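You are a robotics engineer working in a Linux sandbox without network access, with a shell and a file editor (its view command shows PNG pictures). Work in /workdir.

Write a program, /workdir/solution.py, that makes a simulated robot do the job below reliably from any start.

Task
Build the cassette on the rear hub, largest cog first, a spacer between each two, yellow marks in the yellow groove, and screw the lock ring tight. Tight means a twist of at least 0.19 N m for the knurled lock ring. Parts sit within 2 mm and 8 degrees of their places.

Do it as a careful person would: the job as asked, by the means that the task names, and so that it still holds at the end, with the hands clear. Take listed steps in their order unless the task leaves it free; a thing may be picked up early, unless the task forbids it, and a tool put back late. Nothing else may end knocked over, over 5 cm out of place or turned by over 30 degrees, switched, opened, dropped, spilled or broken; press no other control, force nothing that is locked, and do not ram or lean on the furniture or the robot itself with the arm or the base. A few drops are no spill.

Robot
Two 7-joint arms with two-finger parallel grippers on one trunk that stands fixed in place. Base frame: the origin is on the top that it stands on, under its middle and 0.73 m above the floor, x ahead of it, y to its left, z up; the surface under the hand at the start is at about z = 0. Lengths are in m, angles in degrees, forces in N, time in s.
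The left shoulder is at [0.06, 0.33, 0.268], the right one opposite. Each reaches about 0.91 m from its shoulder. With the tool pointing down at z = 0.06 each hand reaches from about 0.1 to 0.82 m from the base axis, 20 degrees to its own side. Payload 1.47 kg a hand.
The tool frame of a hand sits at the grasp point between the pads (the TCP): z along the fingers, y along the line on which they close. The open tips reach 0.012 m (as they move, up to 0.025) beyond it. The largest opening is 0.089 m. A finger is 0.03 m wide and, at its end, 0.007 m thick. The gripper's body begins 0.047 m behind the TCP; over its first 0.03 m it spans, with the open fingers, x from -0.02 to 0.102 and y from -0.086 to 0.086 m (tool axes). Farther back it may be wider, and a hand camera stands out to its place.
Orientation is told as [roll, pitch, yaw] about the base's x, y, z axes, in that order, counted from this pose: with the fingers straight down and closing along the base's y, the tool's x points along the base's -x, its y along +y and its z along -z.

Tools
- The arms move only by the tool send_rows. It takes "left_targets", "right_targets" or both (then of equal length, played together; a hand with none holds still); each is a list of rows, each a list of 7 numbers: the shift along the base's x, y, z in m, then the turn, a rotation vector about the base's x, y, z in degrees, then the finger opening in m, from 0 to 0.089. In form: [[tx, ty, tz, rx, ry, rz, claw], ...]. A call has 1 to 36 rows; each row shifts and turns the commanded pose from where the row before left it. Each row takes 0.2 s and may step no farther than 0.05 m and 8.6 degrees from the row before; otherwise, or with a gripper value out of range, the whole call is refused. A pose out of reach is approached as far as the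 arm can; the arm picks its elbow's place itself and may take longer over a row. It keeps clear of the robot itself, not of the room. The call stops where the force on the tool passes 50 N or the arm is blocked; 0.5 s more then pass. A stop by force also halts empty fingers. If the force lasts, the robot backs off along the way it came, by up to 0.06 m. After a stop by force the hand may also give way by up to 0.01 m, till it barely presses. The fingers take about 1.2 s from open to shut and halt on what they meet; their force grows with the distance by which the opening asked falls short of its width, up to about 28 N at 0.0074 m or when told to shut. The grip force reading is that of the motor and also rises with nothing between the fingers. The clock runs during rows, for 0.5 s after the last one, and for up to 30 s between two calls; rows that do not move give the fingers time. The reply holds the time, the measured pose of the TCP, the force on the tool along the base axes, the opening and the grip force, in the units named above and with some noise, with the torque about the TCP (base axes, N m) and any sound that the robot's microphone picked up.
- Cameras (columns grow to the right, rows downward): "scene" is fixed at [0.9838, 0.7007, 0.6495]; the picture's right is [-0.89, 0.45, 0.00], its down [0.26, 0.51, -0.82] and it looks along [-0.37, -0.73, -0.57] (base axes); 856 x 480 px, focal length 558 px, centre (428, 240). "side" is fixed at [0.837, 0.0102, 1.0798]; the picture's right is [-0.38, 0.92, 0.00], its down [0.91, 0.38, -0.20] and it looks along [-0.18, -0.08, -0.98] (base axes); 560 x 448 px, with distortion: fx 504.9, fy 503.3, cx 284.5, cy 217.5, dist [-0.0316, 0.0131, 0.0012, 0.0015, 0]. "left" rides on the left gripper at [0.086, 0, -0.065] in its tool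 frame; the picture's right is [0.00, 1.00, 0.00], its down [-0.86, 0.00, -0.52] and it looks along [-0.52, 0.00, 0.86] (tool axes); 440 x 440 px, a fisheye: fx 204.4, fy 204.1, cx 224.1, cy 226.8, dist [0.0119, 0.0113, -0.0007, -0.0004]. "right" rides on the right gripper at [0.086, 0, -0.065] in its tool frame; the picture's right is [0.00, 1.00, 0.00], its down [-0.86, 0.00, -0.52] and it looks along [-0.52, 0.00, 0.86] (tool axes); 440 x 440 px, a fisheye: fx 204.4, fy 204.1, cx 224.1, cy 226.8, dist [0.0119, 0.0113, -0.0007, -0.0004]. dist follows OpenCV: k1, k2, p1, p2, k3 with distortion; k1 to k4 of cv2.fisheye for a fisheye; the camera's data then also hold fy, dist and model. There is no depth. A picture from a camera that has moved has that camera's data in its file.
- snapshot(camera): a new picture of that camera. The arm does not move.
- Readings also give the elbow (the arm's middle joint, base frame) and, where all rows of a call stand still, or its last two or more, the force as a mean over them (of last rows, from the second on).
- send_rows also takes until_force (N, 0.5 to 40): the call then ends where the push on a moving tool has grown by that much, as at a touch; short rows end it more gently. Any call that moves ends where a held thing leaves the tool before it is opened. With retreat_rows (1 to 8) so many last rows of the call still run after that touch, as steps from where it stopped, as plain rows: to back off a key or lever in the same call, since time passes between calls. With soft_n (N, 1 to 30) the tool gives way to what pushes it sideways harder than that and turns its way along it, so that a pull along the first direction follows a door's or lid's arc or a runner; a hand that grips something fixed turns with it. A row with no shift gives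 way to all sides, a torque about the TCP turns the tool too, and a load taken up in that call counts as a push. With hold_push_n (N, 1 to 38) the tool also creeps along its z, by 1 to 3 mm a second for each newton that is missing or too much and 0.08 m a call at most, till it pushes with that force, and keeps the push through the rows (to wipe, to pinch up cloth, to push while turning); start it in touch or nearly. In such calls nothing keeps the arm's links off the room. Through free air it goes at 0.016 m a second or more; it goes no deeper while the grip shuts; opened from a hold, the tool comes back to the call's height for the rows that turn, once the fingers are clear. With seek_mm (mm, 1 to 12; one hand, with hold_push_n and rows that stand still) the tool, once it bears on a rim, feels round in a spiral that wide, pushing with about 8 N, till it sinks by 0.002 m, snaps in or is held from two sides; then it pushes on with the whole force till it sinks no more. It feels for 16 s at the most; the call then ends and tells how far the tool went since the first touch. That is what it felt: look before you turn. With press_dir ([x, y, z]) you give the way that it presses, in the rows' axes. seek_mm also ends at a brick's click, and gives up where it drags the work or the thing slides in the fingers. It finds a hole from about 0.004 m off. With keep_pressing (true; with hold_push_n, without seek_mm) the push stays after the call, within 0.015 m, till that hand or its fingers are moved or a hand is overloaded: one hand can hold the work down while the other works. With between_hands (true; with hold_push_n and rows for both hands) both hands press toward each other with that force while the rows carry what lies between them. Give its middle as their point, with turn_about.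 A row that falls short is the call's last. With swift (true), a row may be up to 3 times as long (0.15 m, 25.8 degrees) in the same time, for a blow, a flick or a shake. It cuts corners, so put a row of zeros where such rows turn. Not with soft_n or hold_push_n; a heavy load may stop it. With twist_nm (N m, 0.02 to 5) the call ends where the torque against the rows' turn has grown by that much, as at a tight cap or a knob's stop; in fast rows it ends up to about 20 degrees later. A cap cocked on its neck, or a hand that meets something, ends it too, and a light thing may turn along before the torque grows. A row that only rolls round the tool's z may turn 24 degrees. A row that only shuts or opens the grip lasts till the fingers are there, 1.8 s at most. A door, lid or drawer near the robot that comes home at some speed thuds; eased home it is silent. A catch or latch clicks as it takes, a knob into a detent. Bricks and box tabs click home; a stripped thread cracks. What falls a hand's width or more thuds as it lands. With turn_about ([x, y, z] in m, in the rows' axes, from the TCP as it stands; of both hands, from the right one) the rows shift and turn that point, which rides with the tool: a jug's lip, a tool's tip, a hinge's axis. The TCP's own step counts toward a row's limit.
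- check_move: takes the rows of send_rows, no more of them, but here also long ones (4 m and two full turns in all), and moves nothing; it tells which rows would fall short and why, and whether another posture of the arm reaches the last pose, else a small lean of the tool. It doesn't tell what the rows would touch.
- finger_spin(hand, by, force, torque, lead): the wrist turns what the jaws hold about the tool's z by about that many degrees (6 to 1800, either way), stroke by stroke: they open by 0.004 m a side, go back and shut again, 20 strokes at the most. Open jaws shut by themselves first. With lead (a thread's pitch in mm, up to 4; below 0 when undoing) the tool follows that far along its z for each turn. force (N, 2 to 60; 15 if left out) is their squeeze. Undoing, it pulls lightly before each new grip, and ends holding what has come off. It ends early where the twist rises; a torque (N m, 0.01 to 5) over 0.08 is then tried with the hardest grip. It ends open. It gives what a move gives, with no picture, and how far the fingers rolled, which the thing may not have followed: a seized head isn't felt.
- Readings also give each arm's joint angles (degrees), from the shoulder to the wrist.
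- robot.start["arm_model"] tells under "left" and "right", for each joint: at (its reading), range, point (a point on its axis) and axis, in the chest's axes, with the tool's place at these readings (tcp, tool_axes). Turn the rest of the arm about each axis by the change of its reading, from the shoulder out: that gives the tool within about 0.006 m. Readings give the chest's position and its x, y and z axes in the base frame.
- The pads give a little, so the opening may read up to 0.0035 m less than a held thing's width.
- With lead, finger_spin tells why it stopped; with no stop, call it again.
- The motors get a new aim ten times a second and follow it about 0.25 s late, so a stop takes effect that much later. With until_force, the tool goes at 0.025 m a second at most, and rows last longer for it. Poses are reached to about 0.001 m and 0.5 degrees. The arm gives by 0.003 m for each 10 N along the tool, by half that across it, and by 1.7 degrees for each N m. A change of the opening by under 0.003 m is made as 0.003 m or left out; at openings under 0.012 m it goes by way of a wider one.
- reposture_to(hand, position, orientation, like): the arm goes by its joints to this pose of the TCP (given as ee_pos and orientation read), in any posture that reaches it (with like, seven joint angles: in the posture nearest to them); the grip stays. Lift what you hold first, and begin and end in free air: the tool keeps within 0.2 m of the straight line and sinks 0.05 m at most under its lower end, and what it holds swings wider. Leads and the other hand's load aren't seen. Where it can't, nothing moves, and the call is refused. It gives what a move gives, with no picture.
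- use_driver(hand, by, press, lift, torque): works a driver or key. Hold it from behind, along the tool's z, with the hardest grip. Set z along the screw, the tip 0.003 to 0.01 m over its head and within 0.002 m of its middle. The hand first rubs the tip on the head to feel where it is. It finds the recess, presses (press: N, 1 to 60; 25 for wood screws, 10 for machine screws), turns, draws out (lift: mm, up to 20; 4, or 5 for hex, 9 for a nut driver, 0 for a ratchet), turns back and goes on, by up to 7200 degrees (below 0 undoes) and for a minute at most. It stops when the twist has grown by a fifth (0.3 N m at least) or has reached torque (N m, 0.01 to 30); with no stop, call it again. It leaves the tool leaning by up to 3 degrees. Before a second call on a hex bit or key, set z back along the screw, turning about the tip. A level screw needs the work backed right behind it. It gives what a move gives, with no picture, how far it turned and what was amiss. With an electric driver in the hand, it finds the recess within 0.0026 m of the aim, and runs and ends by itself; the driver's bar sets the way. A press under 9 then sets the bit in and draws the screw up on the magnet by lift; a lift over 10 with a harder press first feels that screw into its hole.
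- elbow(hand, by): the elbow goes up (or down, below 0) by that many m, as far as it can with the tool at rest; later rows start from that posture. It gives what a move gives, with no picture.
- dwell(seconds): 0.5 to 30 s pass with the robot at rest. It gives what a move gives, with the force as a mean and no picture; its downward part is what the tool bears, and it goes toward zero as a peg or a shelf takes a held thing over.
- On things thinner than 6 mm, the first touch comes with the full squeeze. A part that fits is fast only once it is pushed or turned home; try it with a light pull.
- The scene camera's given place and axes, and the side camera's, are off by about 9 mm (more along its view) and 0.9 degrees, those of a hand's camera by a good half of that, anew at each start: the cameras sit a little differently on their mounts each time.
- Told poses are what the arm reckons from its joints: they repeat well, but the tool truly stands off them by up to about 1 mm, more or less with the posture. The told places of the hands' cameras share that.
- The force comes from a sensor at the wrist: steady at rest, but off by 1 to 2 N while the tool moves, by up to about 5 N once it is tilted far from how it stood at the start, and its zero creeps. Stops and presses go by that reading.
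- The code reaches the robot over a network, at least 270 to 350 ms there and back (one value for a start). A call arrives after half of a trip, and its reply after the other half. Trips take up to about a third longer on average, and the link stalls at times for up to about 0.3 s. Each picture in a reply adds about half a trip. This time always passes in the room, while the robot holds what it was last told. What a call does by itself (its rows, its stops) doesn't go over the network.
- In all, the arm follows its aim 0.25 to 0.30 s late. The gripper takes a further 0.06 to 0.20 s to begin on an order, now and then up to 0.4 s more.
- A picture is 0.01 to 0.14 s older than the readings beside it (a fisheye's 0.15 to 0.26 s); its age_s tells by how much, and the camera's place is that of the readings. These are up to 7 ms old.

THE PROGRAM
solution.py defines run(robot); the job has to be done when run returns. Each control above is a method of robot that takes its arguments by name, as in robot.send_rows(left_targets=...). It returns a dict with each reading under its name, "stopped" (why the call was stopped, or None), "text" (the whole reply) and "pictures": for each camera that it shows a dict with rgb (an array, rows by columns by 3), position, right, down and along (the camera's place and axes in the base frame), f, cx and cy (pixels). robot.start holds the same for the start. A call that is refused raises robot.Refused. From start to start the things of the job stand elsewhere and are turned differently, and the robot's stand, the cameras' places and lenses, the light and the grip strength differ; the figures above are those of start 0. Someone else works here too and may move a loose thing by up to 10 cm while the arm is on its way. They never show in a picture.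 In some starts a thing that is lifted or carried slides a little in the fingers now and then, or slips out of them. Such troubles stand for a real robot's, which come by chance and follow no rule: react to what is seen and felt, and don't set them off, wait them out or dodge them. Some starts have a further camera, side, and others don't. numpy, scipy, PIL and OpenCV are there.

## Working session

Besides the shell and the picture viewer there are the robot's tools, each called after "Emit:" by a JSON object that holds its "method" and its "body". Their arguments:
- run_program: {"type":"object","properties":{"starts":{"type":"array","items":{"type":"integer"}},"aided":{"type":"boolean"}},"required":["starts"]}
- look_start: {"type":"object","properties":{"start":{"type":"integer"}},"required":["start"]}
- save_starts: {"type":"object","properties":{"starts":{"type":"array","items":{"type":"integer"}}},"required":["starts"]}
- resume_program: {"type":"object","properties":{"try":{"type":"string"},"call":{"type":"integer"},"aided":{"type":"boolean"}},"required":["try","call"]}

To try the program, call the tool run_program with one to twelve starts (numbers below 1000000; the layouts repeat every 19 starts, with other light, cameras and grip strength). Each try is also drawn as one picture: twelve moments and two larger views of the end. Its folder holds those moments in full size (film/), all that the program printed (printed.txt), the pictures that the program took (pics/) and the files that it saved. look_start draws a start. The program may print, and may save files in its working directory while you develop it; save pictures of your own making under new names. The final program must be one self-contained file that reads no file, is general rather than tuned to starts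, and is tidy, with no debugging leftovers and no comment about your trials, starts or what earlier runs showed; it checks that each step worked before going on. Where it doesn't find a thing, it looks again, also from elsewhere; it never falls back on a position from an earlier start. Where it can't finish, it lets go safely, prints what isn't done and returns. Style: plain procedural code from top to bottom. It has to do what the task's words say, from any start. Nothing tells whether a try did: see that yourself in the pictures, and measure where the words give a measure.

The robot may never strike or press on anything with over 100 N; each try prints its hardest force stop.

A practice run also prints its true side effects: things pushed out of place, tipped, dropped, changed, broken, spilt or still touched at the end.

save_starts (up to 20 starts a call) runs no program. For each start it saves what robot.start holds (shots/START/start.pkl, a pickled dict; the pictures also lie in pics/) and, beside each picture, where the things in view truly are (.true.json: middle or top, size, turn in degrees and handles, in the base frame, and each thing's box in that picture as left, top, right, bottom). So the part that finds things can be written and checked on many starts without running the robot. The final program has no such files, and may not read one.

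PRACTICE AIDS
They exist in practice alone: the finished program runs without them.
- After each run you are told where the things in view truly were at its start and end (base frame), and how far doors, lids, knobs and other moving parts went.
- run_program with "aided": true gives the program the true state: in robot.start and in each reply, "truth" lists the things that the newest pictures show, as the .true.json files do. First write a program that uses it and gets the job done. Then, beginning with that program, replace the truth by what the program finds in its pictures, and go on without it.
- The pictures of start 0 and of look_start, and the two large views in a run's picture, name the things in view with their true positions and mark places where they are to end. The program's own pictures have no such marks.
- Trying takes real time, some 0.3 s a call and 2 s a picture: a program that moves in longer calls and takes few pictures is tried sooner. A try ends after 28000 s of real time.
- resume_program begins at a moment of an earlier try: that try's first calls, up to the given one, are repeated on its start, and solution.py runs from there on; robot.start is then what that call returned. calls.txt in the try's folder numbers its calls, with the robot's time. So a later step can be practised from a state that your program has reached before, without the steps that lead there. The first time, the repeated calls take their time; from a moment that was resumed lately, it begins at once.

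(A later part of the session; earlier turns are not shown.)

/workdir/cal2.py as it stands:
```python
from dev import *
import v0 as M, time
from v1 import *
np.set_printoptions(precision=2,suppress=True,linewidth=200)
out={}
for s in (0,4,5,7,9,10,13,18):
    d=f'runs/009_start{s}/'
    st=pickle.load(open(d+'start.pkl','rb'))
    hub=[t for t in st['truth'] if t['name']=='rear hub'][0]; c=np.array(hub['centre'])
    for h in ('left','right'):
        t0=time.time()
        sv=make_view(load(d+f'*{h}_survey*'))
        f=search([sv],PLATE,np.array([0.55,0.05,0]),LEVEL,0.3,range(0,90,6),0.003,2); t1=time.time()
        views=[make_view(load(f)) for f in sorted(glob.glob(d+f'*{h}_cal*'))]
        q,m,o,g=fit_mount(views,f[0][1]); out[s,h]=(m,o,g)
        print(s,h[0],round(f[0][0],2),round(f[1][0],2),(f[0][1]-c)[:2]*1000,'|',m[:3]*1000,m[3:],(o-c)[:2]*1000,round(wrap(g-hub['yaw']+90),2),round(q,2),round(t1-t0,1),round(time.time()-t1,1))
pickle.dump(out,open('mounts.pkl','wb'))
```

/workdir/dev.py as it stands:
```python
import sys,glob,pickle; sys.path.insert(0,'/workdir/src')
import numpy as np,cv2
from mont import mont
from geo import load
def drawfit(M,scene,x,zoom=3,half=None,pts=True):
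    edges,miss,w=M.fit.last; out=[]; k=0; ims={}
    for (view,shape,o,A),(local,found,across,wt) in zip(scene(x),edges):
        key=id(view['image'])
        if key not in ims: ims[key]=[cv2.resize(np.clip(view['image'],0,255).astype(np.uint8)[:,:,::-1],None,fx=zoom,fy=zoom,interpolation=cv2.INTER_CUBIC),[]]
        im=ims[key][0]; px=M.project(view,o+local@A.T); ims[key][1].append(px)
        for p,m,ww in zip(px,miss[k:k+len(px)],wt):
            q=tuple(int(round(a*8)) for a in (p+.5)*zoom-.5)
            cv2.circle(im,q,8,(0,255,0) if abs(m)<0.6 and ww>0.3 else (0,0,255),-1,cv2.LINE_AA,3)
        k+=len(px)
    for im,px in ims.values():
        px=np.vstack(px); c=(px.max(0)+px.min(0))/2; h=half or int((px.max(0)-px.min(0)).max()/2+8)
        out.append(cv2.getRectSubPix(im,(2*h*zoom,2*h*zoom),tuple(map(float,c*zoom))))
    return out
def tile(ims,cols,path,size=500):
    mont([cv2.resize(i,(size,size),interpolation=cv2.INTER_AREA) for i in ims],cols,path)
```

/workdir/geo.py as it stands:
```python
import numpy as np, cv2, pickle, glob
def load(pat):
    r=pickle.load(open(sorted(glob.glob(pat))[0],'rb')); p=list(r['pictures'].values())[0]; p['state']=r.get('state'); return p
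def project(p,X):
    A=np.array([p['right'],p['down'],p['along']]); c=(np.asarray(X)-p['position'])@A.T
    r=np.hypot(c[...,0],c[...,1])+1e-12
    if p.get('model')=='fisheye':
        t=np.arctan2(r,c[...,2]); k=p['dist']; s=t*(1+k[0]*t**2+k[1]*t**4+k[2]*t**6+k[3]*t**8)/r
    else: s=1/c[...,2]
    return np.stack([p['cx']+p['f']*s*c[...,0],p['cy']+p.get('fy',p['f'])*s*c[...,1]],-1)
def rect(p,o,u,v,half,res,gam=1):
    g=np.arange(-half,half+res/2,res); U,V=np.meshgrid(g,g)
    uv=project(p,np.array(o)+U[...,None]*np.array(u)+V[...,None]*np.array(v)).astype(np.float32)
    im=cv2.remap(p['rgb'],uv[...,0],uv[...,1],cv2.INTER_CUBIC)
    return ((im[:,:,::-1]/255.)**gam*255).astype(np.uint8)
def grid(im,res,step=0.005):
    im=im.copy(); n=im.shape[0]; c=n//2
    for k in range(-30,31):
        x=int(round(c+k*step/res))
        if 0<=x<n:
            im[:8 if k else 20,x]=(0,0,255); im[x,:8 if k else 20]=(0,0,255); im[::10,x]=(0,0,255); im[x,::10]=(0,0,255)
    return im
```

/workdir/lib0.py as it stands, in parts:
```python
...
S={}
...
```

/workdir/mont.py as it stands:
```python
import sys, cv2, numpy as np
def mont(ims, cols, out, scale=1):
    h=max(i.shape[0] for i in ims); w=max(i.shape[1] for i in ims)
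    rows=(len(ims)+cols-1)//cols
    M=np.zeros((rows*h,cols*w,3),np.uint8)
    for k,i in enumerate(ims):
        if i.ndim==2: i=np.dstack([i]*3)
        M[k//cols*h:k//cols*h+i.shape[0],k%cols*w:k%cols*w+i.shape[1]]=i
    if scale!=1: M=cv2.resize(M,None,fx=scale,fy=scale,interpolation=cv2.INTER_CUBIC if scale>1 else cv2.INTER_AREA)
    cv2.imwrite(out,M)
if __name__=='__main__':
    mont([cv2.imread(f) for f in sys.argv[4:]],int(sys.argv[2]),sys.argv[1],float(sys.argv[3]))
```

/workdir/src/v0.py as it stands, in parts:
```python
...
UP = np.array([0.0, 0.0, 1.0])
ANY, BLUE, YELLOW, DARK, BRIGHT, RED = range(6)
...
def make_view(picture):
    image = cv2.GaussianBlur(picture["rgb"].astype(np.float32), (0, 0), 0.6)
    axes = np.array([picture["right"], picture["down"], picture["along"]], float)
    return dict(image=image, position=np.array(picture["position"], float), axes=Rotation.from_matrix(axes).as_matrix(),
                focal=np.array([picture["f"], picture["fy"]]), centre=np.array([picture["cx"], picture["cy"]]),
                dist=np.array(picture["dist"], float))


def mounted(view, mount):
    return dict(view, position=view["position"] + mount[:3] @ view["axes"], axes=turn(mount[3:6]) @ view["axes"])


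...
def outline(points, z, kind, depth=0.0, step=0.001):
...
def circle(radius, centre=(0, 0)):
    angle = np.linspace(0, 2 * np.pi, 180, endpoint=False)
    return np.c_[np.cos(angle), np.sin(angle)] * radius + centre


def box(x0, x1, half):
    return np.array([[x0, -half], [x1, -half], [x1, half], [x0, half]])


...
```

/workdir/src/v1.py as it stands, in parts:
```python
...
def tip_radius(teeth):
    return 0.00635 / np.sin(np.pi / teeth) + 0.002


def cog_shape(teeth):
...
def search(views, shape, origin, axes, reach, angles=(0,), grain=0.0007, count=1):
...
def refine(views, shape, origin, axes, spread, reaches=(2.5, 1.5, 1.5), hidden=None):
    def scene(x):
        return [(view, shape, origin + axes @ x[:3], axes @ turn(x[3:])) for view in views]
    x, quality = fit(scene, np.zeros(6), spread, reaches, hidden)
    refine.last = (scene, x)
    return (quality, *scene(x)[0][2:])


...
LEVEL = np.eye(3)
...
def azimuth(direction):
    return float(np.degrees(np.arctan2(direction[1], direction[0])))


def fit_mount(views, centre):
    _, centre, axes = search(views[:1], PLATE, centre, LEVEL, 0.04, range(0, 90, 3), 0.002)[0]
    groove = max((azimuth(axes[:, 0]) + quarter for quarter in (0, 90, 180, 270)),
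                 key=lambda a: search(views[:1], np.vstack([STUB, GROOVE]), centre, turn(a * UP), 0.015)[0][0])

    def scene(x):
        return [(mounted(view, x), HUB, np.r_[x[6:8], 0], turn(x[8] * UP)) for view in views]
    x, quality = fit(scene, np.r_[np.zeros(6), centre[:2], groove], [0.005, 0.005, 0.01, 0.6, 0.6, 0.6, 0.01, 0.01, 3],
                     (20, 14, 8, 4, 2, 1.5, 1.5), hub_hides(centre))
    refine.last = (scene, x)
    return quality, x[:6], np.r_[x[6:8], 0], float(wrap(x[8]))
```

```bash
cd /workdir && cat >> src/v1.py <<'E'


SPACER = np.vstack([outline(circle(0.0208), 0.0015, DARK, 0.003, 0.0015), outline(circle(0.0178)[::-1], 0.0015, DARK, 0.003, 0.0015)])
RING = np.vstack([outline(circle(0.0197), 0.005, RED, 0, 0.0015), outline(circle(0.0053)[::-1], 0.005, RED, 0, 0.0008)])
SLOTS = 0.052 * np.arange(-2, 3)
RACK = np.vstack([outline(box(x - 0.0055, x + 0.0055, 0.038), 0.02, YELLOW, 0.012, 0.003) for x in SLOTS])
UPRIGHT = (28, 24, 21, 18, 16)
FLAT = (14, 13, 12)
COGS = {teeth: cog_shape(teeth) for teeth in UPRIGHT + FLAT}
E
python3 - <<'E'
s=open('/workdir/src/v1.py').read()
s=s.replace("def fit_mount(views, centre):\n    _, centre, axes = search(views[:1]","def fit_mount(views, centre):\n    _, centre, axes = search(views[:1]")
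open('/workdir/src/v1.py','w').write(s)
s=open('/workdir/cal2.py').read()
s=s.replace("fit_mount(views,","fit_mount(views+[sv],")
open('/workdir/cal2.py','w').write(s)
E
python3 cal2.py; cat > rk.py <<'E'
from dev import *
import v0 as M, time
from v1 import *
np.set_printoptions(precision=2,suppress=True,linewidth=220)
MO=pickle.load(open('mounts.pkl','rb')); ims=[]
NAMES={28:'twenty eight',24:'twenty four',21:'twenty one',18:'eighteen',16:'sixteen',14:'fourteen',13:'thirteen',12:'twelve'}
for s in (0,4,5,7,9,10,13,18):
    d=f'runs/009_start{s}/'; st=pickle.load(open(d+'start.pkl','rb')); m=MO[s,'right'][0]
    T={n:[t for t in st['truth'] if t['name']==NAMES[n]+' tooth cog'][0] for n in NAMES}; c=np.array(T[18]['centre']); a=T[18]['yaw']+90
    V=lambda k: mounted(make_view(load(d+k+'*')),m); t0=time.time()
    f=search([V('s002')],RACK,np.array([0.55,-0.25,0]),LEVEL,0.2,range(-90,90,4),0.0025,2); t1=time.time()
    print(s,'coarse',round(f[0][0],2),round(f[1][0],2),(f[0][1]-c)[:2]*1000,round(azimuth(f[0][2][:,0])-a,1),round(t1-t0,1))
    views=[V('s013'),V('s014'),V('s015')]
    sc,o,A=search(views[1:2],RACK,f[0][1],f[0][2],0.065,range(-6,7,2),0.0015)[0]
    print('  mid',round(sc,2),(o-c)[:2]*1000,round(azimuth(A[:,0])-a,1))
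    def hidden(eye,P):
        x=(P-o)@A[:,0]; slot=np.round(x/0.052)*0.052; ex=(eye-o)@A[:,0]-slot
        return ((x-slot)*ex<0)&(abs(ex)>0.012)
    q,o,A=refine(views,RACK,o,A,[0.003,0.003,0.0001,0.01,0.01,2],(4,3,2,1.5),hidden)
    print('  fine',round(q,2),(o-c)[:2]*1000,round(azimuth(A[:,0])-a,1))
    if s in (0,9): ims+=drawfit(M,*refine.last)
    t0=time.time(); S=np.zeros((5,5)); F={}
    face=np.array([np.cross(UP,A[:,0]),UP,A[:,0]]).T
    for i,x in enumerate(SLOTS):
        vs=[v for v in views if abs((v['position']-o)@A[:,0]-x)>0.07]
        for j,n in enumerate(UPRIGHT):
            F[i,j]=search(vs,COGS[n],o+A[:,0]*x+UP*(tip_radius(n)+0.0085),face,0.004,range(0,360,2),0.001)[0]; S[i,j]=F[i,j][0]
    print(S,round(time.time()-t0,1))
    for i,j in zip(*linear_sum_assignment(-S)):
        n=UPRIGHT[j]; vs=[v for v in views if abs((v['position']-o)@A[:,0]-SLOTS[i])>0.07]
        q,oo,AA=refine(vs,COGS[n],*F[i,j][1:],[0.002,0.002,0.002,1,1,3])
        print('   ',n,round(q,2),(oo-T[n]['centre'])*1000,round(azimuth(AA[:,2])-a,1),round(AA[2,2]*57.3,1),round(azimuth(face.T@AA[:,0]),1),end=';')
        if s in (9,) and n in (28,18,16): ims+=drawfit(M,*refine.last)[:2]
    print()
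tile(ims,4,'v/a.png',500)
E
python3 rk.py
```

```text
0 l 0.81 0.48 [4. 1.] | [0.48 2.12 1.51] [-0.02  0.24 -0.55] [0.68 1.41] -0.31 0.86 0.1 0.1
0 r 0.85 0.49 [-2.  4.] | [ 6.47 -5.12  2.17] [ 0.16 -0.07  0.31] [-0.25  0.64] 0.03 0.8 0.1 0.1
4 l 0.8 0.42 [ 2. -3.] | [-4.7   6.42 -6.66] [-0.22  0.12  0.39] [ 0.43 -0.97] -0.33 0.89 0.1 0.1
4 r 0.86 0.5 [ 5. -3.] | [-0.05  1.16  8.87] [-0.14  0.47 -0.13] [ 1.67 -0.45] -0.19 0.76 0.1 0.1
5 l 0.82 0.43 [2. 0.] | [-0.86  1.97  0.42] [-0.3   0.03 -0.23] [ 0.81 -0.62] 0.31 0.91 0.1 0.1
5 r 0.79 0.38 [ -7. -18.] | [ -3.53   0.15 -18.91] [-0.25 -0.25 -0.27] [ 0.37 -0.83] 0.17 0.76 0.1 0.1
7 l 0.78 0.37 [9. 5.] | [-2.8   5.46 -4.45] [-0.26 -0.19 -0.82] [-0.69 -0.35] -0.13 0.77 0.1 0.1
7 r 0.74 0.41 [  3. -10.] | [  2.48   0.88 -12.81] [-0.39  0.25  0.6 ] [-0.2  -1.38] 0.42 0.84 0.1 0.1
9 l 0.82 0.41 [-3.  3.] | [ 0.15 -2.45 -5.94] [-0.06 -0.05 -0.49] [ 0.51 -0.45] -0.08 0.91 0.1 0.1
9 r 0.74 0.43 [3. 6.] | [1.81 1.29 5.35] [-0.44 -0.39  0.37] [0.27 0.67] 0.38 0.82 0.1 0.1
10 l 0.76 0.41 [-5.  0.] | [-0.5  -0.54  0.12] [-0.49 -0.3  -0.16] [-0.58 -1.  ] -0.34 0.89 0.1 0.1
10 r 0.84 0.49 [-2. -6.] | [-1.67 -2.43 -2.66] [ 0.08 -0.09 -0.1 ] [ 0.51 -1.11] -0.24 0.8 0.1 0.1
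13 l 0.81 0.37 [5. 3.] | [1.89 6.06 0.26] [-0.13  0.1   0.34] [-0.25  0.7 ] 0.03 0.83 0.1 0.1
13 r 0.72 0.44 [ 2. 12.] | [-0.18 -0.66 12.62] [-0.31 -0.56  0.02] [-0.02  0.51] 0.08 0.75 0.1 0.1
18 l 0.79 0.44 [2. 5.] | [3.97 3.01 9.09] [-0.24 -0.35 -0.03] [-0.22  0.58] -0.57 0.82 0.1 0.1
18 r 0.82 0.45 [2. 8.] | [6.29 3.85 3.92] [-0.16 -0.45 -0.54] [-0.11 -0.7 ] -0.34 0.83 0.1 0.1
0 coarse 0.59 0.25 [56.5  3. ] 0.0 0.4
  mid 0.35 [52.06  1.34] 2.0
  fine 0.32 [52.04 -0.18] -0.2
[[0.11 0.4  0.19 0.14 0.16]
 [0.07 0.08 0.15 0.34 0.34]
 [0.06 0.07 0.07 0.22 0.37]
 [0.08 0.16 0.5  0.28 0.26]
 [0.03 0.07 0.06 0.08 0.07]] 0.8
    24 0.55 [-0.28  0.51 -1.12] -0.2 -0.1 110.2;    18 0.47 [-0.02  0.7  -0.06] -0.1 -0.0 70.7;    16 0.48 [ 0.18  0.22 -1.15] -0.3 1.4 90.7;    21 0.57 [-0.19  0.91 -0.1 ] 0.1 0.2 90.3;    28 0.11 [259.9    1.93  -4.37] 0.2 0.2 -102.8;
4 coarse 0.43 0.25 [ 4. -1.] 2.0 0.4
  mid 0.36 [ 2.82 -4.14] 2.0
  fine 0.54 [ 2.1  -2.91] 0.2
[[0.43 0.11 0.07 0.11 0.15]
 [0.1  0.45 0.18 0.13 0.15]
 [0.07 0.08 0.15 0.37 0.31]
 [0.12 0.11 0.09 0.2  0.41]
 [0.05 0.13 0.44 0.27 0.23]] 0.7
    28 0.58 [-0.5  -2.82 -2.76] 0.3 0.3 90.2;    24 0.69 [ 0.64 -2.91 -1.48] 0.3 -0.1 109.9;    18 0.54 [ 2.32 -1.3  -0.1 ] 0.4 0.2 70.2;    16 0.61 [ 2.44 -0.74 -0.52] 0.8 -0.1 91.6;    21 0.68 [ 0.49 -0.75  1.35] 0.7 0.6 90.2;
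5 coarse 0.41 0.19 [ 3.  -2.5] 2.0 0.4
  mid 0.37 [ 3.26 -3.98] 2.0
  fine 0.51 [ 2.32 -3.44] 0.3
[[0.47 0.14 0.07 0.11 0.12]
 [0.1  0.4  0.19 0.13 0.15]
 [0.08 0.08 0.13 0.3  0.29]
 [0.09 0.1  0.08 0.2  0.43]
 [0.07 0.13 0.48 0.29 0.25]] 0.7
    28 0.66 [ 1.2  -1.1  -2.29] 0.0 0.2 90.0;    24 0.66 [ 0.9  -0.97 -1.62] -0.0 -0.1 109.9;    18 0.54 [ 1.66 -0.72 -0.82] 0.3 -0.1 70.2;    16 0.65 [ 2.07 -0.19 -1.97] 0.7 -0.3 91.2;    21 0.68 [ 2.3  -0.82 -1.23] 0.3 -0.0 90.1;
7 coarse 0.47 0.27 [57.  -2.5] 1.0 0.4
  mid 0.38 [52.45 -3.84] -1.0
  fine 0.35 [52.02 -3.45] 0.2
[[0.1  0.4  0.19 0.11 0.19]
 [0.06 0.05 0.11 0.3  0.26]
 [0.03 0.05 0.07 0.19 0.34]
 [0.05 0.12 0.44 0.27 0.24]
 [0.03 0.06 0.06 0.07 0.08]] 0.7
    24 0.6 [-1.42 -1.43 -0.68] -0.0 0.1 110.3;    18 0.51 [-0.   -1.32 -0.  ] 0.2 -0.0 70.4;    16 0.53 [ 0.11 -0.7  -0.16] 0.2 0.6 90.9;    21 0.66 [ 0.02 -1.15 -0.16] 0.4 -0.1 90.3;    28 0.08 [258.63 -13.82  -3.01] 0.2 -0.3 161.9;
9 coarse 0.36 0.24 [-48.   -1.5] 2.0 0.3
  mid 0.29 [ 1.47 -3.23] 2.0
  fine 0.33 [ 0.74 -4.41] 0.7
[[0.34 0.1  0.06 0.09 0.12]
 [0.07 0.31 0.16 0.16 0.11]
 [0.05 0.06 0.14 0.33 0.3 ]
 [0.11 0.09 0.1  0.21 0.48]
 [0.07 0.16 0.48 0.29 0.21]] 0.8
    28 0.54 [-0.02 -1.27 -1.97] 0.4 0.4 90.1;    24 0.52 [ 1.25 -0.96 -0.62] 0.5 -0.0 110.1;    18 0.45 [ 1.3  -0.19 -0.33] 0.5 -0.1 70.1;    16 0.57 [ 1.65  1.25 -2.05] 1.1 0.4 92.1;    21 0.66 [0.35 1.83 0.46] 0.4 0.4 90.3;
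10 coarse 0.36 0.21 [-46.   -3.5] 2.0 0.2
  mid 0.29 [1.87 1.17] -2.0
  fine 0.37 [1.24 0.21] -0.5
[[0.47 0.13 0.07 0.08 0.09]
 [0.11 0.43 0.18 0.11 0.12]
 [0.05 0.06 0.11 0.33 0.31]
 [0.04 0.06 0.05 0.2  0.35]
 [0.07 0.09 0.36 0.23 0.2 ]] 0.7
    28 0.62 [ 0.62 -1.64 -1.58] -0.2 -0.0 90.3;    24 0.67 [ 0.5  -1.95 -1.3 ] -0.3 -0.0 110.2;    18 0.55 [ 1.02 -1.41 -0.46] -0.2 -0.1 70.7;    16 0.53 [ 1.   -0.56 -0.61] -0.5 0.2 91.0;    21 0.61 [ 2.08 -0.91 -1.  ] -0.1 -0.1 90.4;
13 coarse 0.35 0.24 [-48.    9.5] -0.0 0.5
  mid 0.3 [ 0.44 -3.13] 2.0
  fine 0.37 [ 0.67 -2.65] 0.4
[[0.42 0.13 0.07 0.09 0.12]
 [0.09 0.47 0.2  0.12 0.13]
 [0.05 0.06 0.16 0.38 0.32]
 [0.1  0.09 0.09 0.21 0.39]
 [0.06 0.14 0.43 0.28 0.24]] 0.7
    28 0.56 [-1.23 -0.45 -2.77] 0.3 0.1 90.1;    24 0.6 [-0.43 -0.7  -1.88] 0.3 0.1 110.0;    18 0.53 [ 0.99 -0.5  -0.44] 0.4 0.1 70.2;    16 0.55 [ 0.87 -0.58 -0.52] 0.5 -0.1 90.9;    21 0.65 [-0.48  0.61  0.62] 0.6 0.3 90.3;
18 coarse 0.39 0.19 [ 2.5 -3. ] 0.0 0.4
  mid 0.29 [ 1.17 -4.65] 2.0
  fine 0.54 [ 0.3  -3.16] -0.2
[[0.45 0.11 0.07 0.12 0.14]
 [0.09 0.46 0.2  0.13 0.14]
 [0.06 0.08 0.16 0.33 0.29]
 [0.05 0.06 0.06 0.21 0.39]
 [0.08 0.13 0.43 0.25 0.24]] 0.8
    28 0.61 [-1.41 -1.97 -1.87] -0.3 0.1 90.1;    24 0.67 [-0.86 -1.73 -0.83] -0.4 -0.3 110.0;    18 0.51 [ 0.32 -0.79 -0.03] -0.4 0.3 70.5;    16 0.52 [ 0.21 -0.04 -0.65] -0.8 0.6 91.3;    21 0.64 [-0.89  0.08  0.67] -0.2 0.3 90.1;
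```

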